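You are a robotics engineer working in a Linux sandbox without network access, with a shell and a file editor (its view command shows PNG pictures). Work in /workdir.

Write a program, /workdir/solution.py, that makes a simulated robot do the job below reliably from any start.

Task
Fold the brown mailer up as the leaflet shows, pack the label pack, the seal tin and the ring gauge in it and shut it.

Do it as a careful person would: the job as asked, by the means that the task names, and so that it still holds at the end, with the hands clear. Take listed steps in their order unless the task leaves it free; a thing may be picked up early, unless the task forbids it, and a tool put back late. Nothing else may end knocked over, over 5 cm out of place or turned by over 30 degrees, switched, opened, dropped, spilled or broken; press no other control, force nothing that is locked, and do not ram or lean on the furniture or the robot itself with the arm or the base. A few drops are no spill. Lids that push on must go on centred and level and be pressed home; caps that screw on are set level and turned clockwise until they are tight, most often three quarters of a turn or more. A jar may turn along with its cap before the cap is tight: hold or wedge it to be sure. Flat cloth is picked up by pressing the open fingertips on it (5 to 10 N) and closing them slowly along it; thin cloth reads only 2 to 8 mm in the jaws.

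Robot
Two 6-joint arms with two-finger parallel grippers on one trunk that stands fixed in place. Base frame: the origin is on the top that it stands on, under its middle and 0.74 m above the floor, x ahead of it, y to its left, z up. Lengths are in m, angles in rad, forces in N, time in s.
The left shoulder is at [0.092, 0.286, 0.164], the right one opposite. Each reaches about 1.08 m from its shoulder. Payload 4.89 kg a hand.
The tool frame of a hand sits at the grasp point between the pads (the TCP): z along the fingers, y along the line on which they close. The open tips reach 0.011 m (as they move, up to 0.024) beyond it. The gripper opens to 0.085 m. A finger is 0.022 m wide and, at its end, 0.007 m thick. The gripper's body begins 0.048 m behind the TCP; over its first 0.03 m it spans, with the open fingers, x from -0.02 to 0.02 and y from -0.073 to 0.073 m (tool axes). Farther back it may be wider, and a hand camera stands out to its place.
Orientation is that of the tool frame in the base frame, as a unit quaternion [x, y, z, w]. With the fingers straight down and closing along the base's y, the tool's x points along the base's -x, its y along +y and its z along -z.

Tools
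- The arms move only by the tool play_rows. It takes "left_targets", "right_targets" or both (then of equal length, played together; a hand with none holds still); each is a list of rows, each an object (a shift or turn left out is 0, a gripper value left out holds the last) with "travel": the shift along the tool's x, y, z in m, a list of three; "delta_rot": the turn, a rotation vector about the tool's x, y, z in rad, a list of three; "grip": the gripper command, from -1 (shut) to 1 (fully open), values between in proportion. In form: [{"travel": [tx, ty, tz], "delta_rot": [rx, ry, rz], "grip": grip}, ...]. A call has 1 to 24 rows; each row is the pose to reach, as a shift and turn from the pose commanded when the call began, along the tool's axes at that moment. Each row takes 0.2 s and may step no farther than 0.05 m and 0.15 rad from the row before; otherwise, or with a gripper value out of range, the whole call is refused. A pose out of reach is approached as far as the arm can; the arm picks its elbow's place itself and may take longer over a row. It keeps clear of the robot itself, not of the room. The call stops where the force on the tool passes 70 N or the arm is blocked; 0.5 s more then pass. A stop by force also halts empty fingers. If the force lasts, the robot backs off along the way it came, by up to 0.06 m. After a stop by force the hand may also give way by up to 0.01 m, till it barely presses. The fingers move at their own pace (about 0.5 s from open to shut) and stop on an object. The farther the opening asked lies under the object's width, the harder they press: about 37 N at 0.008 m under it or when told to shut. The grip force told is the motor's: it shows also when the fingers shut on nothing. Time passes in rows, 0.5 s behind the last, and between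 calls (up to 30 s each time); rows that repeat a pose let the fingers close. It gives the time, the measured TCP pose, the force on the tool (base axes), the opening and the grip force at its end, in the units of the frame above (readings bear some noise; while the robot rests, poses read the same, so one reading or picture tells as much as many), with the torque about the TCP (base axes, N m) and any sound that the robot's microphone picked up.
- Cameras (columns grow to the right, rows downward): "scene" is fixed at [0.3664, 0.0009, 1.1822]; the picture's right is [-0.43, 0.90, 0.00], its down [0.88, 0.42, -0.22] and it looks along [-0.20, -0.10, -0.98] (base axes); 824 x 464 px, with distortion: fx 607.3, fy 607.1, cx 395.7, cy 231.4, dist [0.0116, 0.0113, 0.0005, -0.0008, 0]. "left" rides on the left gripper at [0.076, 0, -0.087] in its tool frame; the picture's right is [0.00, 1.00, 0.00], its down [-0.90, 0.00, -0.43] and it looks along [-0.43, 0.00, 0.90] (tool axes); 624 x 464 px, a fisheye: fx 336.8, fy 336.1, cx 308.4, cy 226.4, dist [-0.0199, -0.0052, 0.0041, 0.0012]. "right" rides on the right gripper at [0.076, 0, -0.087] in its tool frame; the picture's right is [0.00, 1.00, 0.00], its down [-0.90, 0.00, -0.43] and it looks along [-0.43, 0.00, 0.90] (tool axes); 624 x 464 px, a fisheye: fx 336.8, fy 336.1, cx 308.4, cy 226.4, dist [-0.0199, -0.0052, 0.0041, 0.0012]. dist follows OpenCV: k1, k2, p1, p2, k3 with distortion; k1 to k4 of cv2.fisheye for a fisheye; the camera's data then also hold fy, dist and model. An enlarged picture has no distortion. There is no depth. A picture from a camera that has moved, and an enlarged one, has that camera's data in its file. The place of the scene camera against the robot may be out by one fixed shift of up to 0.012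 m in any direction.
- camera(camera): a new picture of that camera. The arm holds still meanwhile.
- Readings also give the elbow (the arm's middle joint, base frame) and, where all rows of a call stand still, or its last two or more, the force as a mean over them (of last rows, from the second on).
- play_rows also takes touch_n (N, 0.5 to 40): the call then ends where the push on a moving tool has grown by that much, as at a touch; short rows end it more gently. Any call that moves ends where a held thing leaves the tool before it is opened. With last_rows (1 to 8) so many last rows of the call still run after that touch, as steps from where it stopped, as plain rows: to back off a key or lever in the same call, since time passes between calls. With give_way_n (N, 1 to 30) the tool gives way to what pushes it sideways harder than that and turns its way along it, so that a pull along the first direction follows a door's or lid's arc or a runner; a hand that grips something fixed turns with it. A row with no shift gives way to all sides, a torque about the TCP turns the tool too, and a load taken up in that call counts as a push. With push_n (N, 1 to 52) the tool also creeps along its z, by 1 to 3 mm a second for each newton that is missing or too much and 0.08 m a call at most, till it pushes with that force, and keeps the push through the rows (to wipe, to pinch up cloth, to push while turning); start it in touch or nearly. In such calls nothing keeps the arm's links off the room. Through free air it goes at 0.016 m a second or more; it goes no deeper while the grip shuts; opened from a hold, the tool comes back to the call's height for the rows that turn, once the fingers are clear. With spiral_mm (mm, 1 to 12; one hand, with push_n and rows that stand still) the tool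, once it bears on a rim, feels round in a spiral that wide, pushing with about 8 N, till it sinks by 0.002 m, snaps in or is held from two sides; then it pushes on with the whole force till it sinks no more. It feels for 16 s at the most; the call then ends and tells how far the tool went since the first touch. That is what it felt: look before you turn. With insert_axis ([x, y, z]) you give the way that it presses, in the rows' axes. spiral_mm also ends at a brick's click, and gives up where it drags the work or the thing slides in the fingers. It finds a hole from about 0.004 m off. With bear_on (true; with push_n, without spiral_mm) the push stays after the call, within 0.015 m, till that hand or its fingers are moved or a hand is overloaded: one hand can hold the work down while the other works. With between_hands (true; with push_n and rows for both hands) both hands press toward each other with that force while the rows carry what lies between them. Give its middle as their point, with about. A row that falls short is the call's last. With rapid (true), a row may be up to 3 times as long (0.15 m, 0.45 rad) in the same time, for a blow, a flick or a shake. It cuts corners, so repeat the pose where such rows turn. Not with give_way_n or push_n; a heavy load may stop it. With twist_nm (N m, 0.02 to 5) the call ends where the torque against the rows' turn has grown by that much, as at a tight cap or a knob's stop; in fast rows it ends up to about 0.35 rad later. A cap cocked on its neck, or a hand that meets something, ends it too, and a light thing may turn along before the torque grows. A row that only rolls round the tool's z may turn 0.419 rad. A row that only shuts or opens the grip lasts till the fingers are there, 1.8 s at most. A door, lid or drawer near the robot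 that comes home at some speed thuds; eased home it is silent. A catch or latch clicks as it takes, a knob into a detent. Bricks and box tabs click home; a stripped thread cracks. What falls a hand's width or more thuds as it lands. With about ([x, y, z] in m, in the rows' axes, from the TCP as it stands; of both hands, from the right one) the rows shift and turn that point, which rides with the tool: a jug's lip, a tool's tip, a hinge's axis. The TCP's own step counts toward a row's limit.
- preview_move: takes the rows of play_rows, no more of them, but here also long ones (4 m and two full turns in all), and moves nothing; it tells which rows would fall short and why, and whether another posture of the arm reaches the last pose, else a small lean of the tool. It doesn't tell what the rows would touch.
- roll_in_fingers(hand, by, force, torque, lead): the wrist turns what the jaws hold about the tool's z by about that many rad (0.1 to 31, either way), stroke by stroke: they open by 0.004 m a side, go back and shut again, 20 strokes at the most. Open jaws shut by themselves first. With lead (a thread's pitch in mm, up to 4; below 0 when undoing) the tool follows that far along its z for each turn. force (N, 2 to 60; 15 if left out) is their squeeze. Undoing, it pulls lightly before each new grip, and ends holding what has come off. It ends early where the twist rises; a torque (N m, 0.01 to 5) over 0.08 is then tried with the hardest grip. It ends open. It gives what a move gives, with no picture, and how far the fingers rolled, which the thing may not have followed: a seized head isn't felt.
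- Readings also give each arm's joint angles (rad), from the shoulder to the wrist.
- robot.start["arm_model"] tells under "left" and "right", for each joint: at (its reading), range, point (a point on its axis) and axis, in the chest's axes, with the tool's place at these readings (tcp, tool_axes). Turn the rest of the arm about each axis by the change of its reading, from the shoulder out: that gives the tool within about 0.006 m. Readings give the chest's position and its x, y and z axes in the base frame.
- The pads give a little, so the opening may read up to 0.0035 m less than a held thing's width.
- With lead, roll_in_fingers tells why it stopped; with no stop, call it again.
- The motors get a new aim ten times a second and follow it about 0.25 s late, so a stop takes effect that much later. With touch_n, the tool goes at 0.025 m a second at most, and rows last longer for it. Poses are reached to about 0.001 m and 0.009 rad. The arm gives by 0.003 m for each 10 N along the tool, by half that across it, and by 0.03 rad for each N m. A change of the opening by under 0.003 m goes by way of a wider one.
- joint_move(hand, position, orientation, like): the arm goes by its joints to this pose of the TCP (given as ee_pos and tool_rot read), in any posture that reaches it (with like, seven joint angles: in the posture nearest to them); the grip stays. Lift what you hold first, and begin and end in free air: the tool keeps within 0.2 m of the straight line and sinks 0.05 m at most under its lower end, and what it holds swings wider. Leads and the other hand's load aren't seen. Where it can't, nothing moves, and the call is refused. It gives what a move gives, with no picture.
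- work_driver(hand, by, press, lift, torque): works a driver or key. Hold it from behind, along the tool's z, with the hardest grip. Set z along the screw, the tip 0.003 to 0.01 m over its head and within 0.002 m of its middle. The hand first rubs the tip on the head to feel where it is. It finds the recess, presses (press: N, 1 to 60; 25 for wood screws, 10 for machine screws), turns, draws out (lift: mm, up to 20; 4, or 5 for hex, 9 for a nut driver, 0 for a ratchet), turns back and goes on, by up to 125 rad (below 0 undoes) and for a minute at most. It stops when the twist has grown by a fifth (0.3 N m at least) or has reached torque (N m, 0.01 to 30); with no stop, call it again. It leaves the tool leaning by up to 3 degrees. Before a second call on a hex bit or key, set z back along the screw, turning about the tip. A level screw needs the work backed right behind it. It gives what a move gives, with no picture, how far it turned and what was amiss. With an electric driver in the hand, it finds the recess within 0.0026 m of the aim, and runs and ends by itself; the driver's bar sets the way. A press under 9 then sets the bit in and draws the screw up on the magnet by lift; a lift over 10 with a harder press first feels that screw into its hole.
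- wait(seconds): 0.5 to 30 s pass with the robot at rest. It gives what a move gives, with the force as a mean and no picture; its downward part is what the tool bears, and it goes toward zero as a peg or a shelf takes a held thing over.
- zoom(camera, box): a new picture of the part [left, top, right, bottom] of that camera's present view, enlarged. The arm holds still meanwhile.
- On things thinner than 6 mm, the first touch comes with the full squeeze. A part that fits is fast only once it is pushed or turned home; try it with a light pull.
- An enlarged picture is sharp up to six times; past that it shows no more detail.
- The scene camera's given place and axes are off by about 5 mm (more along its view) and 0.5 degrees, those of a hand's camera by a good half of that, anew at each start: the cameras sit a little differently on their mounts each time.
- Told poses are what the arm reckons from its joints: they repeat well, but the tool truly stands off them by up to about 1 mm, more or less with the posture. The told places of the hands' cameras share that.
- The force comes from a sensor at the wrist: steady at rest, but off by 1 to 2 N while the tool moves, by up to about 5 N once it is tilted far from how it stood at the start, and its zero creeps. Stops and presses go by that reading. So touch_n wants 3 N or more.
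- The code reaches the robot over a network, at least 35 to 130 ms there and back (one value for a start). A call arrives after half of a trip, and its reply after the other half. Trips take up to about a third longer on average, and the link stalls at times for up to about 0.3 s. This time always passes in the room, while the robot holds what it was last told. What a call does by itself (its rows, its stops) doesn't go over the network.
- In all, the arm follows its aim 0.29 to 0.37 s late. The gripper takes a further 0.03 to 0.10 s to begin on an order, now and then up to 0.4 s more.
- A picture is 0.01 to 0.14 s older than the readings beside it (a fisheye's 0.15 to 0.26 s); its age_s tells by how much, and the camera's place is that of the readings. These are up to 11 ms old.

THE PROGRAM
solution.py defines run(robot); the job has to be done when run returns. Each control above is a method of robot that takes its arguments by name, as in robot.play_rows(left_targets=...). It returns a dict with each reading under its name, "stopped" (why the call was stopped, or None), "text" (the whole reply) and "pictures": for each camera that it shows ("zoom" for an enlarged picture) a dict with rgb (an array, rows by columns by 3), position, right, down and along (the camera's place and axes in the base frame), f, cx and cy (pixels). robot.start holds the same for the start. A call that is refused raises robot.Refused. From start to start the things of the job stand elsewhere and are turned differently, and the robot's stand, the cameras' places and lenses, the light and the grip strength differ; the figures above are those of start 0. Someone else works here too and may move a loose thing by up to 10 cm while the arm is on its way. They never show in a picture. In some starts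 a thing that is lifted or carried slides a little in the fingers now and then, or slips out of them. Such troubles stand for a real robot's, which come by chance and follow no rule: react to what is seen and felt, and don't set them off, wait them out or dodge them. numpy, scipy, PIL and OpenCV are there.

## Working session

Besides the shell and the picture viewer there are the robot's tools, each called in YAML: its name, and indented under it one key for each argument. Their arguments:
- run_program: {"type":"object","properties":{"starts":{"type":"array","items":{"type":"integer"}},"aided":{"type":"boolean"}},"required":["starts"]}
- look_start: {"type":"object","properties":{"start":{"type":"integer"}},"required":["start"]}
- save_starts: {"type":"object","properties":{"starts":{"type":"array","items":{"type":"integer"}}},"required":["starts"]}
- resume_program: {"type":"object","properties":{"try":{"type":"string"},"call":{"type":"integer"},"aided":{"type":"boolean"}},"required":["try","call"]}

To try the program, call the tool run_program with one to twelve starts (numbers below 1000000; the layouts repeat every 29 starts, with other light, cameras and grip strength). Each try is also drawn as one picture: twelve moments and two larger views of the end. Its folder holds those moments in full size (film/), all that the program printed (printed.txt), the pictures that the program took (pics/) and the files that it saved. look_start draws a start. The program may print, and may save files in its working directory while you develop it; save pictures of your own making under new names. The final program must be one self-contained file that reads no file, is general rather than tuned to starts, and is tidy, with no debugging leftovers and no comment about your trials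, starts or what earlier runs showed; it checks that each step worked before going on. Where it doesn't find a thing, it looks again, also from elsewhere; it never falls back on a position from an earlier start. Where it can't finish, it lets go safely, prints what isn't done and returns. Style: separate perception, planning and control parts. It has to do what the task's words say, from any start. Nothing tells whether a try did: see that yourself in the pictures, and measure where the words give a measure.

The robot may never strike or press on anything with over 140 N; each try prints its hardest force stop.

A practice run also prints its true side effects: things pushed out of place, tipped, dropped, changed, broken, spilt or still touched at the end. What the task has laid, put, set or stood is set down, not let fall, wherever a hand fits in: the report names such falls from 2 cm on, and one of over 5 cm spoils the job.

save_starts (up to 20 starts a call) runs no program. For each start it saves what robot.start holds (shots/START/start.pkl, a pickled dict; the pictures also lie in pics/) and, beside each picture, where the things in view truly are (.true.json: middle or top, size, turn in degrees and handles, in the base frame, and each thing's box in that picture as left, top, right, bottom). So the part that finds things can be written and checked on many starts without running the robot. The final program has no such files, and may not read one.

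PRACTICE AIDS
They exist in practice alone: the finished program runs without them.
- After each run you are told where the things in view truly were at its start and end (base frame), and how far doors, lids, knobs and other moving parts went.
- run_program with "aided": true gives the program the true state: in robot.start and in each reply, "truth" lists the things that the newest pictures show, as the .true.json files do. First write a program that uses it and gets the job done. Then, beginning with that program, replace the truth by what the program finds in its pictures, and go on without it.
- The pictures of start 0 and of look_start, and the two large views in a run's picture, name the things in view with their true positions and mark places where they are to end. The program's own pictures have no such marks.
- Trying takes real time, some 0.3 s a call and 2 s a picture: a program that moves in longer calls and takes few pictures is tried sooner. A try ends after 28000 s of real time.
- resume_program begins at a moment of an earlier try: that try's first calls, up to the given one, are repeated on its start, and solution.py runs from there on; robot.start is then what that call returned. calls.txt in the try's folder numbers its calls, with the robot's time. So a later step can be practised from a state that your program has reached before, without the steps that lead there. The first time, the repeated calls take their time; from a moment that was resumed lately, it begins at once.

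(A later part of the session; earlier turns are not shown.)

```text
                                  ~~~~~~~~~~~^^^^^^^^^^^^^^^^^^^^^^^^^^^^^^^^^^
_pickle.PicklingError: Can't pickle <class '<run_path>.Hold'>: import of module '<run_path>' failed

During handling of the above exception, another exception occurred:

Traceback (most recent call last):
  File "solution.py", line 2132, in run
    save()
    ~~~~^^
  File "solution.py", line 2124, in save
    if not globals().get('FAKE'): pickle.dump(STATES, open('states.pkl', 'wb')); pickle.dump(dict(views=[v for _, v in VIEWS], records=RECORDS), open('seen.pkl', 'wb'))
                                  ~~~~~~~~~~~^^^^^^^^^^^^^^^^^^^^^^^^^^^^^^^^^^
_pickle.PicklingError: Can't pickle <class '<run_path>.Hold'>: import of module '<run_path>' failed

start 39: the program crashed; ended at 370 s after 114 calls; force stops 0; side effects: sample mailer right inner is still touched; picture: runs/042_start39/film.png
truly, at the start (base frame, m): brown mailer middle [0.171, -0.048, 0.002], turned 113.0 degrees; label pack middle [0.216, -0.361, 0.008], turned 118.0 degrees; brown mailer inside top [0.168, -0.049, 0.003], turned 113.0 degrees; seal tin middle [0.217, 0.239, 0.008], turned -147.0 degrees; ring gauge middle [0.293, 0.354, 0.008], turned -163.0 degrees; brown mailer left front ear middle [0.298, -0.119, 0.002], turned to -0.0 degrees (shut 90.0, open 0.0)
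truly, at the end (base frame, m): brown mailer middle [0.361, 0.002, 0.002], turned 92.0 degrees; label pack middle [0.216, -0.361, 0.008], turned 118.0 degrees; brown mailer inside top [0.357, 0.001, 0.003], turned 92.0 degrees; seal tin middle [0.232, 0.289, 0.008], turned -132.0 degrees; ring gauge middle [0.293, 0.354, 0.008], turned -163.0 degrees; brown mailer right inner wall middle [0.353, 0.201, 0.001], turned to 0.9 degrees (shut 90.0, open 0.0); brown mailer right wall top middle [0.354, 0.165, 0.001], turned to -0.8 degrees (shut 90.0, open 0.0); brown mailer right outer wall middle [0.356, 0.128, 0.002], turned to -0.0 degrees (shut 90.0, open 0.0); brown mailer right back ear middle [0.294, 0.114, 0.033], turned to -1.1 degrees (shut 90.0, open 0.0); brown mailer right front ear middle [0.427, 0.119, 0.03], turned to -0.0 degrees (shut 90.0, open 0.0); brown mailer right lid wing middle [0.283, 0.105, 0.122], turned to 0.7 degrees (shut 90.0, open 0.0); brown mailer back wall middle [0.299, -0.001, 0.035], turned to 81.4 degrees (shut 90.0, open 0.0); brown mailer front wall middle [0.432, 0.004, 0.031], turned to 62.9 degrees (shut 90.0, open 0.0); brown mailer lid middle [0.287, -0.002, 0.122], turned to 1.1 degrees (shut 90.0, open 0.0); brown mailer left lid wing middle [0.292, -0.108, 0.122], turned to 1.3 degrees (shut 90.0, open 0.0); brown mailer left front ear middle [0.437, -0.11, 0.03], turned to -0.0 degrees (shut 90.0, open 0.0)
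truly, parts that move: brown mailer left front ear turns from 90 (shut) to 0 (open) degrees: -0 at the start, -0 to -0 on the way, -0 at the end; brown mailer left inner wall turns from 90 (shut) to 0 (open) degrees: 0 at the start, 0 to 0 on the way, -0 at the end; brown mailer left wall top turns from 90 (shut) to 0 (open) degrees: 0 at the start, 0 to 0 on the way, -0 at the end; brown mailer left outer wall turns from 90 (shut) to 0 (open) degrees: -0 at the start, -0 to 0.1 on the way, 0 at the end; brown mailer front wall turns from 90 (shut) to 0 (open) degrees: 0 at the start, 0 to 64 on the way, 62.9 at the end; brown mailer right front ear turns from 90 (shut) to 0 (open) degrees: -0 at the start, -0 to -0 on the way, -0 at the end; brown mailer right outer wall turns from 90 (shut) to 0 (open) degrees: -0 at the start, -0 to 0.5 on the way, -0 at the end; brown mailer back wall turns from 90 (shut) to 0 (open) degrees: -0 at the start, -0 to 140.1 on the way, 81.4 at the end
24] fw=8
61 125s edge 5.3 F [3,-13,1] [-4,4,25] 
62 128s lifted F [2,-6,3] [-4,4,25] fw=57
  see track [-0.1  0.1] -0.3 0.98 fw 63/64
70 177s after F [4,1,2] [0,4,6] fw=64
== 2 folding the back wall 70
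74 190s slid F [3,2,2] [-2,2,3] 
81 212s tipped F [5,5,27] [-2,-3,0] fw=44 bw=66 lid=2 box [ 0 33 53] 0 66
85 223s down F [1,1,1] [-1,3,3] fw=63 bw=32
  see track [-0.5  0.1] -0.4 0.93 bw 30/29 fw 63/63
94 240s after F [2,7,24] [-1,3,7] bw=29
== 3 folding the back wall 94
109 355s over F [1,3,24] [0,1,7] bw=140 lbe=-8 rbe=-8 box [ 1 -8  2] 2 0
  see track [-0.5 -0.8] -0.4 0.91 bw 80/81
114 370s after F [1,2,23] [-1,3,6] bw=81 lbe=-1 rbe=-1
Traceback (most recent call last):
  File "solution.py", line 2130, in run
    try: _run(spy)
         ~~~~^^^^^
  File "solution.py", line 1987, in run
    steps[0][1]()
    ~~~~~~~~~~~^^
  File "solution.py", line 1946, in raise_walls
    self.fold('back wall', 72, self.overfold_back, hands)
    ~~~~~~~~~^^^^^^^^^^^^^^^^^^^^^^^^^^^^^^^^^^^^^^^^^^^^
  File "solution.py", line 1903, in fold
    self.achieve(f'folding the {crease}', lambda: self.world.angles[crease] > least, step, hands, (crease, *also))
    ~~~~~~~~~~~~^^^^^^^^^^^^^^^^^^^^^^^^^^^^^^^^^^^^^^^^^^^^^^^^^^^^^^^^^^^^^^^^^^^^^^^^^^^^^^^^^^^^^^^^^^^^^^^^^^
  File "solution.py", line 2122, in achieve
    save()
    ~~~~^^
  File "solution.py", line 2124, in save
    if not globals().get('FAKE'): pickle.dump(STATES, open('states.pkl', 'wb')); pickle.dump(dict(views=[v for _, v in VIEWS], records=RECORDS), open('seen.pkl', 'wb'))
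                                  ~~~~~~~~~~~^^^^^^^^^^^^^^^^^^^^^^^^^^^^^^^^^^
_pickle.PicklingError: Can't pickle <class '<run_path>.Hold'>: import of module '<run_path>' failed

During handling of the above exception, another exception occurred:

Traceback (most recent call last):
  File "solution.py", line 2132, in run
    save()
    ~~~~^^
  File "solution.py", line 2124, in save
    if not globals().get('FAKE'): pickle.dump(STATES, open('states.pkl', 'wb')); pickle.dump(dict(views=[v for _, v in VIEWS], records=RECORDS), open('seen.pkl', 'wb'))
                                  ~~~~~~~~~~~^^^^^^^^^^^^^^^^^^^^^^^^^^^^^^^^^^
_pickle.PicklingError: Can't pickle <class '<run_path>.Hold'>: import of module '<run_path>' failed

start 40: the program crashed; ended at 335 s after 110 calls; force stops 0; side effects: sample mailer right inner is still touched; picture: runs/042_start40/film.png
truly, at the start (base frame, m): brown mailer middle [0.299, 0.096, 0.002], turned 100.0 degrees; label pack middle [0.091, -0.224, 0.008], turned -112.0 degrees; brown mailer inside top [0.295, 0.095, 0.003], turned 100.0 degrees; seal tin middle [0.331, 0.399, 0.008], turned -46.0 degrees; ring gauge middle [0.165, 0.331, 0.008], turned 40.0 degrees; brown mailer front wall middle [0.387, 0.112, 0.002], turned to 0.0 degrees (shut 90.0, open 0.0); brown mailer left front ear middle [0.407, -0.001, 0.002], turned to -0.0 degrees (shut 90.0, open 0.0); brown mailer right front ear middle [0.366, 0.225, 0.002], turned to -0.0 degrees (shut 90.0, open 0.0); brown mailer left outer wall middle [0.322, -0.029, 0.002], turned to -0.0 degrees (shut 90.0, open 0.0); brown mailer left wall top middle [0.329, -0.065, 0.002], turned to 0.0 degrees (shut 90.0, open 0.0); brown mailer left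 inner wall middle [0.335, -0.101, 0.002], turned to 0.0 degrees (shut 90.0, open 0.0); brown mailer right outer wall middle [0.276, 0.221, 0.002], turned to -0.0 degrees (shut 90.0, open 0.0); brown mailer back wall middle [0.211, 0.08, 0.002], turned to -0.0 degrees (shut 90.0, open 0.0); brown mailer right wall top middle [0.27, 0.257, 0.002], turned to 0.0 degrees (shut 90.0, open 0.0); brown mailer left back ear middle [0.233, -0.033, 0.002], turned to 0.0 degrees (shut 90.0, open 0.0); brown mailer right inner wall middle [0.263, 0.293, 0.002], turned to 0.0 degrees (shut 90.0, open 0.0)
truly, at the end (base frame, m): brown mailer middle [0.355, 0.0, 0.002], turned 90.0 degrees; label pack middle [0.091, -0.224, 0.008], turned -112.0 degrees; brown mailer inside top [0.351, 0.0, 0.003], turned 90.0 degrees; seal tin middle [0.331, 0.399, 0.008], turned -46.0 degrees; ring gauge middle [0.258, 0.471, 0.008], turned 71.0 degrees; brown mailer right inner wall middle [0.354, 0.2, 0.001], turned to 1.0 degrees (shut 90.0, open 0.0); brown mailer right wall top middle [0.354, 0.164, 0.001], turned to -0.9 degrees (shut 90.0, open 0.0); brown mailer right outer wall middle [0.354, 0.127, 0.002], turned to -0.0 degrees (shut 90.0, open 0.0); brown mailer right back ear middle [0.294, 0.115, 0.033], turned to -0.7 degrees (shut 90.0, open 0.0); brown mailer right front ear middle [0.425, 0.115, 0.03], turned to -0.0 degrees (shut 90.0, open 0.0); brown mailer right lid wing middle [0.286, 0.107, 0.123], turned to 0.6 degrees (shut 90.0, open 0.0); brown mailer back wall middle [0.295, 0.0, 0.035], turned to 83.5 degrees (shut 90.0, open 0.0); brown mailer front wall middle [0.426, 0.0, 0.031], turned to 63.5 degrees (shut 90.0, open 0.0); brown mailer left lid wing middle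 [0.287, -0.107, 0.123], turned to 1.3 degrees (shut 90.0, open 0.0); brown mailer lid middle [0.286, 0.0, 0.123], turned to 1.2 degrees (shut 90.0, open 0.0); brown mailer left front ear middle [0.426, -0.115, 0.03], turned to -0.0 degrees (shut 90.0, open 0.0)
truly, parts that move: brown mailer front wall turns from 90 (shut) to 0 (open) degrees: 0 at the start, 0 to 63.8 on the way, 63.5 at the end; brown mailer left front ear turns from 90 (shut) to 0 (open) degrees: -0 at the start, -0 to -0 on the way, -0 at the end; brown mailer right front ear turns from 90 (shut) to 0 (open) degrees: -0 at the start, -0 to -0 on the way, -0 at the end; brown mailer left outer wall turns from 90 (shut) to 0 (open) degrees: -0 at the start, -0 to 0.2 on the way, 0 at the end; brown mailer left wall top turns from 90 (shut) to 0 (open) degrees: 0 at the start, 0 to 0 on the way, -0 at the end; brown mailer left inner wall turns from 90 (shut) to 0 (open) degrees: 0 at the start, 0 to 0 on the way, -0 at the end; brown mailer right outer wall turns from 90 (shut) to 0 (open) degrees: -0 at the start, -0 to 0.5 on the way, -0 at the end; brown mailer back wall turns from 90 (shut) to 0 (open) degrees: -0 at the start, -0 to 142.5 on the way, 83.5 at the end
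[0,0,0] 
56 127s edge 4.4 F [4,4,28] [-1,-13,0] 
57 130s lifted F [3,5,28] [-1,-6,3] fw=57
  see track [0.3 0.1] 0.5 0.96 fw 64/64
66 150s after F [0,-1,0] [1,-1,0] fw=64
== 2 folding the back wall 66
70 160s slid F [0,-1,0] [0,0,1] 
77 182s tipped F [3,4,27] [-1,-1,-1] fw=45 bw=65 lid=2 box [-1 33 53] 0 65
81 192s down F [-2,0,0] [0,0,1] fw=64 bw=32
  see track [-0.2  0.4] 0.1 0.94 bw 29/28 fw 64/64
91 214s after F [1,6,26] [1,-1,0] bw=28
== 3 folding the back wall 91
105 322s over F [0,1,24] [0,1,7] bw=142 lbe=-13 rbe=-13 box [ 0 -2  2] 0 0
  see track [-0.4 -0.4] 0.4 0.96 bw 82/84
110 334s after F [1,1,25] [1,-1,0] bw=84 lbe=-1 rbe=-1
Traceback (most recent call last):
  File "solution.py", line 2130, in run
    try: _run(spy)
         ~~~~^^^^^
  File "solution.py", line 1987, in run
    steps[0][1]()
    ~~~~~~~~~~~^^
  File "solution.py", line 1946, in raise_walls
    self.fold('back wall', 72, self.overfold_back, hands)
    ~~~~~~~~~^^^^^^^^^^^^^^^^^^^^^^^^^^^^^^^^^^^^^^^^^^^^
  File "solution.py", line 1903, in fold
    self.achieve(f'folding the {crease}', lambda: self.world.angles[crease] > least, step, hands, (crease, *also))
    ~~~~~~~~~~~~^^^^^^^^^^^^^^^^^^^^^^^^^^^^^^^^^^^^^^^^^^^^^^^^^^^^^^^^^^^^^^^^^^^^^^^^^^^^^^^^^^^^^^^^^^^^^^^^^^
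  File "solution.py", line 2122, in achieve
    save()
    ~~~~^^
  File "solution.py", line 2124, in save
    if not globals().get('FAKE'): pickle.dump(STATES, open('states.pkl', 'wb')); pickle.dump(dict(views=[v for _, v in VIEWS], records=RECORDS), open('seen.pkl', 'wb'))
                                  ~~~~~~~~~~~^^^^^^^^^^^^^^^^^^^^^^^^^^^^^^^^^^
_pickle.PicklingError: Can't pickle <class '<run_path>.Hold'>: import of module '<run_path>' failed

During handling of the above exception, another exception occurred:

Traceback (most recent call last):
  File "solution.py", line 2132, in run
    save()
    ~~~~^^
  File "solution.py", line 2124, in save
    if not globals().get('FAKE'): pickle.dump(STATES, open('states.pkl', 'wb')); pickle.dump(dict(views=[v for _, v in VIEWS], records=RECORDS), open('seen.pkl', 'wb'))
                                  ~~~~~~~~~~~^^^^^^^^^^^^^^^^^^^^^^^^^^^^^^^^^^
_pickle.PicklingError: Can't pickle <class '<run_path>.Hold'>: import of module '<run_path>' failed

start 45: the program did not end by itself; ended at 275 s after 99 calls; force stops 0; side effects: sample mailer front is still touched; sample mailer back is still touched; picture: runs/042_start45/film.png
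truly, at the start (base frame, m): brown mailer middle [0.331, -0.148, 0.002], turned 81.0 degrees; label pack middle [0.18, -0.611, 0.008], turned -157.0 degrees; brown mailer inside top [0.327, -0.147, 0.003], turned 81.0 degrees; seal tin middle [0.328, 0.189, 0.008], turned 92.0 degrees; ring gauge middle [0.15, 0.08, 0.008], turned 18.0 degrees; brown mailer right front ear middle [0.436, -0.047, 0.002], turned to -0.0 degrees (shut 90.0, open 0.0); brown mailer front wall middle [0.42, -0.161, 0.002], turned to 0.0 degrees (shut 90.0, open 0.0); brown mailer right wall top middle [0.356, 0.014, 0.002], turned to 0.0 degrees (shut 90.0, open 0.0); brown mailer right inner wall middle [0.361, 0.05, 0.002], turned to 0.0 degrees (shut 90.0, open 0.0); brown mailer right outer wall middle [0.35, -0.022, 0.002], turned to -0.0 degrees (shut 90.0, open 0.0); brown mailer right back ear middle [0.261, -0.021, 0.002], turned to 0.0 degrees (shut 90.0, open 0.0)
truly, at the end (base frame, m): brown mailer middle [0.361, -0.001, 0.033], turned 90.0 degrees; label pack middle [0.18, -0.611, 0.008], turned -157.0 degrees; brown mailer inside top [0.357, -0.001, 0.032], turned 90.0 degrees; seal tin middle [0.241, 0.21, 0.008], turned 92.0 degrees; ring gauge middle [0.04, 0.131, 0.008], turned 4.0 degrees; brown mailer right back ear middle [0.282, 0.114, 0.002], turned to 0.5 degrees (shut 90.0, open 0.0); brown mailer left front ear middle [0.41, -0.116, 0.096], turned to 0.0 degrees (shut 90.0, open 0.0); brown mailer front wall middle [0.41, -0.001, 0.097], turned to 54.0 degrees (shut 90.0, open 0.0); brown mailer back wall middle [0.28, -0.001, 0.002], turned to 32.7 degrees (shut 90.0, open 0.0); brown mailer right lid wing middle [0.192, 0.106, 0.003], turned to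 0.7 degrees (shut 90.0, open 0.0); brown mailer lid middle [0.192, -0.001, 0.002], turned to 1.4 degrees (shut 90.0, open 0.0); brown mailer right outer wall middle [0.361, 0.126, 0.033], turned to 0.5 degrees (shut 90.0, open 0.0); brown mailer left outer wall middle [0.361, -0.128, 0.033], turned to 0.0 degrees (shut 90.0, open 0.0); brown mailer right wall top middle [0.361, 0.163, 0.033], turned to -0.0 degrees (shut 90.0, open 0.0); brown mailer left wall top middle [0.361, -0.165, 0.033], turned to -0.0 degrees (shut 90.0, open 0.0); brown mailer right inner wall middle [0.361, 0.199, 0.033], turned to -0.0 degrees (shut 90.0, open 0.0)
truly, parts that move: brown mailer right front ear turns from 90 (shut) to 0 (open) degrees: -0 at the start, -0 to -0 on the way, 0 at the end; brown mailer front wall turns from 90 (shut) to 0 (open) degrees: 0 at the start, 0 to 63.5 on the way, 54 at the end; brown mailer right wall top turns from 90 (shut) to 0 (open) degrees: 0 at the start, 0 to 0 on the way, -0 at the end; brown mailer right inner wall turns from 90 (shut) to 0 (open) degrees: 0 at the start, 0 to 0 on the way, -0 at the end; brown mailer right outer wall turns from 90 (shut) to 0 (open) degrees: -0 at the start, -0 to 0.5 on the way, 0.5 at the end; brown mailer right back ear turns from 90 (shut) to 0 (open) degrees: 0 at the start, 0 to 0.5 on the way, 0.5 at the end; brown mailer left inner wall turns from 90 (shut) to 0 (open) degrees: 0 at the start, 0 to 0 on the way, -0 at the end; brown mailer left wall top turns from 90 (shut) to 0 (open) degrees: 0 at the start, 0 to 0 on the way, -0 at the end
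  see find_table_edge 446
  see find_mailer [-0.1  1.7] 0.0 0.00 cpu 5
  see calibrate [ 1.5 -0.1] -0.3 0.00
  see find_things lp [ 1.8 -0.8  0. ] -1 st [-1.1 -2.   0. ]  rg [ 1.  -0.3  0. ]  cpu 18
  places [370.   0.] [370.   0.]
== 0 moving the seal tin aside 26
  see locate st [-0. -0.  0.] 
31 79s grip left 51.5 F [1,0,0] [-1,0,-2] 
37 89s felt 1.6 F [1,0,2] [-1,1,-1] 
  see locate st [-0.  0.  0.] 
  see track [ 1.5 -0.4] -0.3 0.95
46 100s after F [1,2,0] [0,1,-2] 
== 1 moving the ring gauge aside 46
  see locate rg [ 1.  -0.3  0. ] 
51 112s grip left 52.9 F [1,0,0] [0,1,-2] 
58 124s felt 2.4 F [2,1,3] [0,1,-2] 
  see locate rg [ 1.  -0.1  0. ]  cpu 24
  see track [ 1.5 -0.4] -0.3 0.95
67 139s after F [1,2,0] [0,1,-2] 
== 2 folding the front wall 67
  see track [ 1.1 -0.1] -0.3 1.00
75 163s table -9.0 F [1,0,0] [-3,3,30] 
77 170s edge 4.7 F [0,-12,0] [-3,3,30] 
78 173s lifted F [1,-6,2] [-3,4,29] fw=57
  see track [0.9 0.1] -0.0 0.96 fw 64/64
86 195s after F [1,2,0] [0,1,-1] fw=64
== 3 folding the back wall 86
91 213s slid F [0,0,0] [0,0,-1] 
98 249s tipped F [4,4,27] [1,-2,-2] fw=44 bw=65 box [-2 34 53] 0 66

start 53: the program crashed; ended at 406 s after 144 calls; force stops 0; side effects: sample mailer right inner is still touched; picture: runs/042_start53/film.png
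truly, at the start (base frame, m): brown mailer middle [0.171, 0.26, 0.002], turned 85.0 degrees; label pack middle [0.111, -0.127, 0.008], turned -70.0 degrees; brown mailer inside top [0.167, 0.261, 0.003], turned 85.0 degrees; seal tin middle [0.157, 0.612, 0.008], turned -169.0 degrees; ring gauge middle [0.299, 0.478, 0.008], turned -73.0 degrees; brown mailer right front ear middle [0.269, 0.368, 0.002], turned to -0.0 degrees (shut 90.0, open 0.0); brown mailer right inner wall middle [0.187, 0.46, 0.002], turned to 0.0 degrees (shut 90.0, open 0.0); brown mailer right wall top middle [0.184, 0.424, 0.002], turned to 0.0 degrees (shut 90.0, open 0.0); brown mailer right outer wall middle [0.181, 0.387, 0.002], turned to -0.0 degrees (shut 90.0, open 0.0); brown mailer left front ear middle [0.251, 0.139, 0.002], turned to -0.0 degrees (shut 90.0, open 0.0); brown mailer front wall middle [0.261, 0.253, 0.002], turned to 0.0 degrees (shut 90.0, open 0.0); brown mailer right back ear middle [0.092, 0.382, 0.002], turned to 0.0 degrees (shut 90.0, open 0.0); brown mailer left inner wall middle [0.156, 0.061, 0.002], turned to 0.0 degrees (shut 90.0, open 0.0); brown mailer left wall top middle [0.158, 0.097, 0.002], turned to 0.0 degrees (shut 90.0, open 0.0); brown mailer left outer wall middle [0.161, 0.134, 0.002], turned to -0.0 degrees (shut 90.0, open 0.0)
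truly, at the end (base frame, m): brown mailer middle [0.357, 0.0, 0.002], turned 91.0 degrees; label pack middle [0.011, -0.181, 0.008], turned -60.0 degrees; brown mailer inside top [0.353, 0.0, 0.003], turned 91.0 degrees; seal tin middle [0.157, 0.612, 0.008], turned -169.0 degrees; ring gauge middle [0.29, 0.561, 0.008], turned -58.0 degrees; brown mailer right inner wall middle [0.353, 0.2, 0.001], turned to 1.1 degrees (shut 90.0, open 0.0); brown mailer right wall top middle [0.354, 0.164, 0.001], turned to -1.0 degrees (shut 90.0, open 0.0); brown mailer right outer wall middle [0.355, 0.127, 0.002], turned to -0.0 degrees (shut 90.0, open 0.0); brown mailer right back ear middle [0.294, 0.114, 0.033], turned to -1.0 degrees (shut 90.0, open 0.0); brown mailer right front ear middle [0.425, 0.116, 0.03], turned to -0.0 degrees (shut 90.0, open 0.0); brown mailer right lid wing middle [0.285, 0.105, 0.123], turned to 0.7 degrees (shut 90.0, open 0.0); brown mailer back wall middle [0.297, -0.001, 0.035], turned to 83.0 degrees (shut 90.0, open 0.0); brown mailer front wall middle [0.428, 0.001, 0.031], turned to 64.4 degrees (shut 90.0, open 0.0); brown mailer lid middle [0.287, -0.001, 0.123], turned to 1.2 degrees (shut 90.0, open 0.0); brown mailer left lid wing middle [0.29, -0.108, 0.123], turned to 1.4 degrees (shut 90.0, open 0.0); brown mailer left front ear middle [0.43, -0.114, 0.03], turned to 0.0 degrees (shut 90.0, open 0.0)
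truly, parts that move: brown mailer right front ear turns from 90 (shut) to 0 (open) degrees: -0 at the start, -0 to -0 on the way, -0 at the end; brown mailer right inner wall turns from 90 (shut) to 0 (open) degrees: 0 at the start, 0 to 1.1 on the way, 1.1 at the end; brown mailer right wall top turns from 90 (shut) to 0 (open) degrees: 0 at the start, -1 to 0 on the way, -1 at the end; brown mailer right outer wall turns from 90 (shut) to 0 (open) degrees: -0 at the start, -0 to 0.8 on the way, -0 at the end; brown mailer left front ear turns from 90 (shut) to 0 (open) degrees: -0 at the start, -0 to -0 on the way, 0 at the end; brown mailer front wall turns from 90 (shut) to 0 (open) degrees: 0 at the start, 0 to 64.7 on the way, 64.4 at the end; brown mailer right back ear turns from 90 (shut) to 0 (open) degrees: 0 at the start, -12.4 to 0.5 on the way, -1 at the end; brown mailer left inner wall turns from 90 (shut) to 0 (open) degrees: 0 at the start, 0 to 0 on the way, -0 at the end
8
90 203s edge 4.7 F [6,4,31] [0,-12,1] 
91 206s lifted F [5,4,31] [-1,-6,3] fw=58
  see track [0.4 0.6] 0.2 0.99 fw 65/64
100 231s after F [-1,0,-1] [-2,-1,4] fw=64
== 3 folding the back wall 100
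104 246s slid F [0,0,-1] [-2,0,1] 
111 285s tipped F [2,4,27] [3,-2,-1] fw=46 bw=65 lid=2 box [ 0 33 53] 0 65
115 326s down F [0,0,0] [-2,0,2] fw=65 bw=32
  see track [0.  1.3] 0.1 0.90 bw 31/29 fw 64/64
125 345s after F [1,7,27] [-2,0,4] bw=29
== 4 folding the back wall 125
139 392s over F [0,5,26] [-1,1,9] bw=142 lbe=-12 rbe=-12 box [ 0 -5  2] 1 0
  see track [ 1.  -0.5] 0.2 0.90 bw 82/83
144 405s after F [1,4,26] [-2,0,4] bw=83 lbe=-1 rbe=-1
Traceback (most recent call last):
  File "solution.py", line 2130, in run
    try: _run(spy)
         ~~~~^^^^^
  File "solution.py", line 1987, in run
    steps[0][1]()
    ~~~~~~~~~~~^^
  File "solution.py", line 1946, in raise_walls
    self.fold('back wall', 72, self.overfold_back, hands)
    ~~~~~~~~~^^^^^^^^^^^^^^^^^^^^^^^^^^^^^^^^^^^^^^^^^^^^
  File "solution.py", line 1903, in fold
    self.achieve(f'folding the {crease}', lambda: self.world.angles[crease] > least, step, hands, (crease, *also))
    ~~~~~~~~~~~~^^^^^^^^^^^^^^^^^^^^^^^^^^^^^^^^^^^^^^^^^^^^^^^^^^^^^^^^^^^^^^^^^^^^^^^^^^^^^^^^^^^^^^^^^^^^^^^^^^
  File "solution.py", line 2122, in achieve
    save()
    ~~~~^^
  File "solution.py", line 2124, in save
    if not globals().get('FAKE'): pickle.dump(STATES, open('states.pkl', 'wb')); pickle.dump(dict(views=[v for _, v in VIEWS], records=RECORDS), open('seen.pkl', 'wb'))
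                                  ~~~~~~~~~~~^^^^^^^^^^^^^^^^^^^^^^^^^^^^^^^^^^
_pickle.PicklingError: Can't pickle <class '<run_path>.Hold'>: import of module '<run_path>' failed

During handling of the above exception, another exception occurred:

Traceback (most recent call last):
  File "solution.py", line 2132, in run
    save()
    ~~~~^^
  File "solution.py", line 2124, in save
    if not globals().get('FAKE'): pickle.dump(STATES, open('states.pkl', 'wb')); pickle.dump(dict(views=[v for _, v in VIEWS], records=RECORDS), open('seen.pkl', 'wb'))
                                  ~~~~~~~~~~~^^^^^^^^^^^^^^^^^^^^^^^^^^^^^^^^^^
_pickle.PicklingError: Can't pickle <class '<run_path>.Hold'>: import of module '<run_path>' failed
```

```bash
cd /workdir; free -m; cat /sys/fs/cgroup/memory.max /sys/fs/cgroup/memory.peak /sys/fs/cgroup/memory.events /sys/fs/cgroup/cpu.max 2>/dev/null; nproc; python3 -c "import threadpoolctl" ; python3 -c "import numpy, scipy, cv2; print(numpy.__version__, scipy.__version__, cv2.__version__, cv2.getNumThreads())"; env | grep -i thread; cat /tmp/fa_all.txt | cut -c1-250; ls runs/042_start30 runs/042_start36; tail -n 5 runs/042_start3[06]/printed.txt
```

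```text
               total        used        free      shared  buff/cache   available
Mem:            3984         361        3549          13         296        3623
Swap:              0           0           0
2
2.3.5 1.16.1 4.12.0 2
1:   places [353.   0.] [342.   0.]|BRIEF 3:stmx0 13:stmx0 last 20 folding the lid|MB 150 cpu 53.8 sim 727|
2:   places [353.   0.] [342.   0.]|BRIEF 4:stmx0 14:stmx0 last 21 folding the lid|MB 149 cpu 52.0 sim 729|
4:   places [353.   0.] [342.   0.]|packing the label pack: no hand can carry the label pack|Giving up: packing the label pack did not work. |BRIEF 3:stmx0 13:stmx0 14:ptlpx4 last 14 packing the label pack|MB 151 cpu 37.5 sim 420|
5:   places [353. -40.] [344. -40.]|BRIEF 3:stmx0 13:stmx0 last 20 folding the lid|MB 149 cpu 52.9 sim 693|
6:   places [353.   0.] [342.   0.]|BRIEF 3:stmx0 13:stmx0 last 20 folding the lid|MB 149 cpu 63.4 sim 686|
7:   places [370. -40.] [370. -40.]|BRIEF 3:stmx0 13:stmx0 last 20 folding the lid|MB 149 cpu 81.4 sim 698|
8:   places [353.   0.] [341.   0.]|BRIEF 4:stmx0 14:stmx0 last 21 folding the lid|MB 149 cpu 210.5 sim 731|
9:   places [353.   0.] [340.   0.]|BRIEF 4:stmx0 14:stmx0 last 21 folding the lid|MB 149 cpu 197.0 sim 770|
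10:   places [353.   0.] [311.   0.]|BRIEF 7:ftfwx0 8:ftrbex0 10:ftlbex0 16:stmx0 last 23 folding the lid|MB 149 cpu 48.6 sim 766|
11:   places [353.   0.] [342.   0.]|BRIEF 3:stmx0 13:stmx0 last 20 folding the lid|MB 149 cpu 63.7 sim 701|
12:   places [353.   0.] [342.   0.]|BRIEF 3:stmx0 13:stmx0 last 20 folding the lid|MB 152 cpu 55.1 sim 699|
13:   places [353.   0.] [342.   0.]|BRIEF 3:stmx0 13:stmx0 last 20 folding the lid|MB 149 cpu 906.4 sim 695|
16:   places [370.   0.] [370.   0.]|BRIEF 5:stmx0 15:stmx0 last 22 folding the lid|MB 110 cpu 914.1 sim 758|
17:   places [353.   0.] [342.   0.]|BRIEF 4:stmx0 14:stmx0 last 21 folding the lid|MB 150 cpu 54.3 sim 731|
18:   places [353. -40.] [342. -40.]|  travel from [-12.   5. 104.  61.  53.  29.] [-158.9  -90.3  248.6] {}|  travel to [  66.   59.   40.   87.   80. -139.] [420.1 118.   49.3] {}|  travel from [-12.   5. 104.  61.  53.  29.] [-158.9  -90.3  248.6]
19:   places [353.   0.] [342.   0.]|BRIEF 3:stmx0 13:stmx0 last 20 folding the lid|MB 149 cpu 63.2 sim 729|
21:   places [353.   0.] [342.   0.]|BRIEF 3:stmx0 13:stmx0 last 20 folding the lid|MB 149 cpu 50.8 sim 690|
23:   places [370.  40.] [370.  40.]|BRIEF 4:stmx0 14:stmx0 last 21 folding the lid|MB 131 cpu 53.5 sim 716|
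24:   places [353. -20.] [311. -20.]|BRIEF 7:ftfwx0 8:ftlbex0 10:ftrbex0 16:stmx0 last 23 folding the lid|MB 106 cpu 89.1 sim 792|
25:   places [353.   0.] [342.   0.]|BRIEF 3:stmx0 13:stmx0 last 20 folding the lid|MB 113 cpu 436.5 sim 710|
26:   places [370.   0.] [370.   0.]|BRIEF 4:stmx0 14:stmx0 last 21 folding the lid|MB 107 cpu 385.9 sim 729|
28:   places [353.   0.] [342.   0.]|BRIEF 3:stmx0 13:stmx0 last 20 folding the lid|MB 149 cpu 32.2 sim 699|
0:   places [353.   0.] [311.   0.]|BRIEF 6:ftfwx0 7:ftrbex0 9:ftlbex0 15:stmx0 last 22 folding the lid|MB 150 cpu 24.9 sim 717|
runs/042_start30:
pics
printed.txt
seen.pkl
solution.py
states.pkl

runs/042_start36:
pics
printed.txt
seen.pkl
solution.py
states.pkl
==> runs/042_start30/printed.txt <==
44 102s edge 6.3 F [3,5,27] [0,-13,1] 
45 104s lifted F [3,5,27] [0,-6,3] fw=56
  see track [ 0.9 -1. ] 0.2 0.97 fw 63/64
53 122s after F [3,-3,1] [-4,-2,0] fw=64
== 1 folding the back wall 53

==> runs/042_start36/printed.txt <==
44 102s lifted F [0,-7,3] [-5,3,30] fw=57
  see track [-0.1  1. ] -0.0 0.96 fw 64/64
52 121s after F [2,1,-2] [2,1,0] fw=64
== 1 folding the back wall 52
56 132s slid F [0,0,-1] [1,0,0] Traceback (most recent call last):
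  File "<string>", line 1, in <module>
    import threadpoolctl
ModuleNotFoundError: No module named 'threadpoolctl'
```

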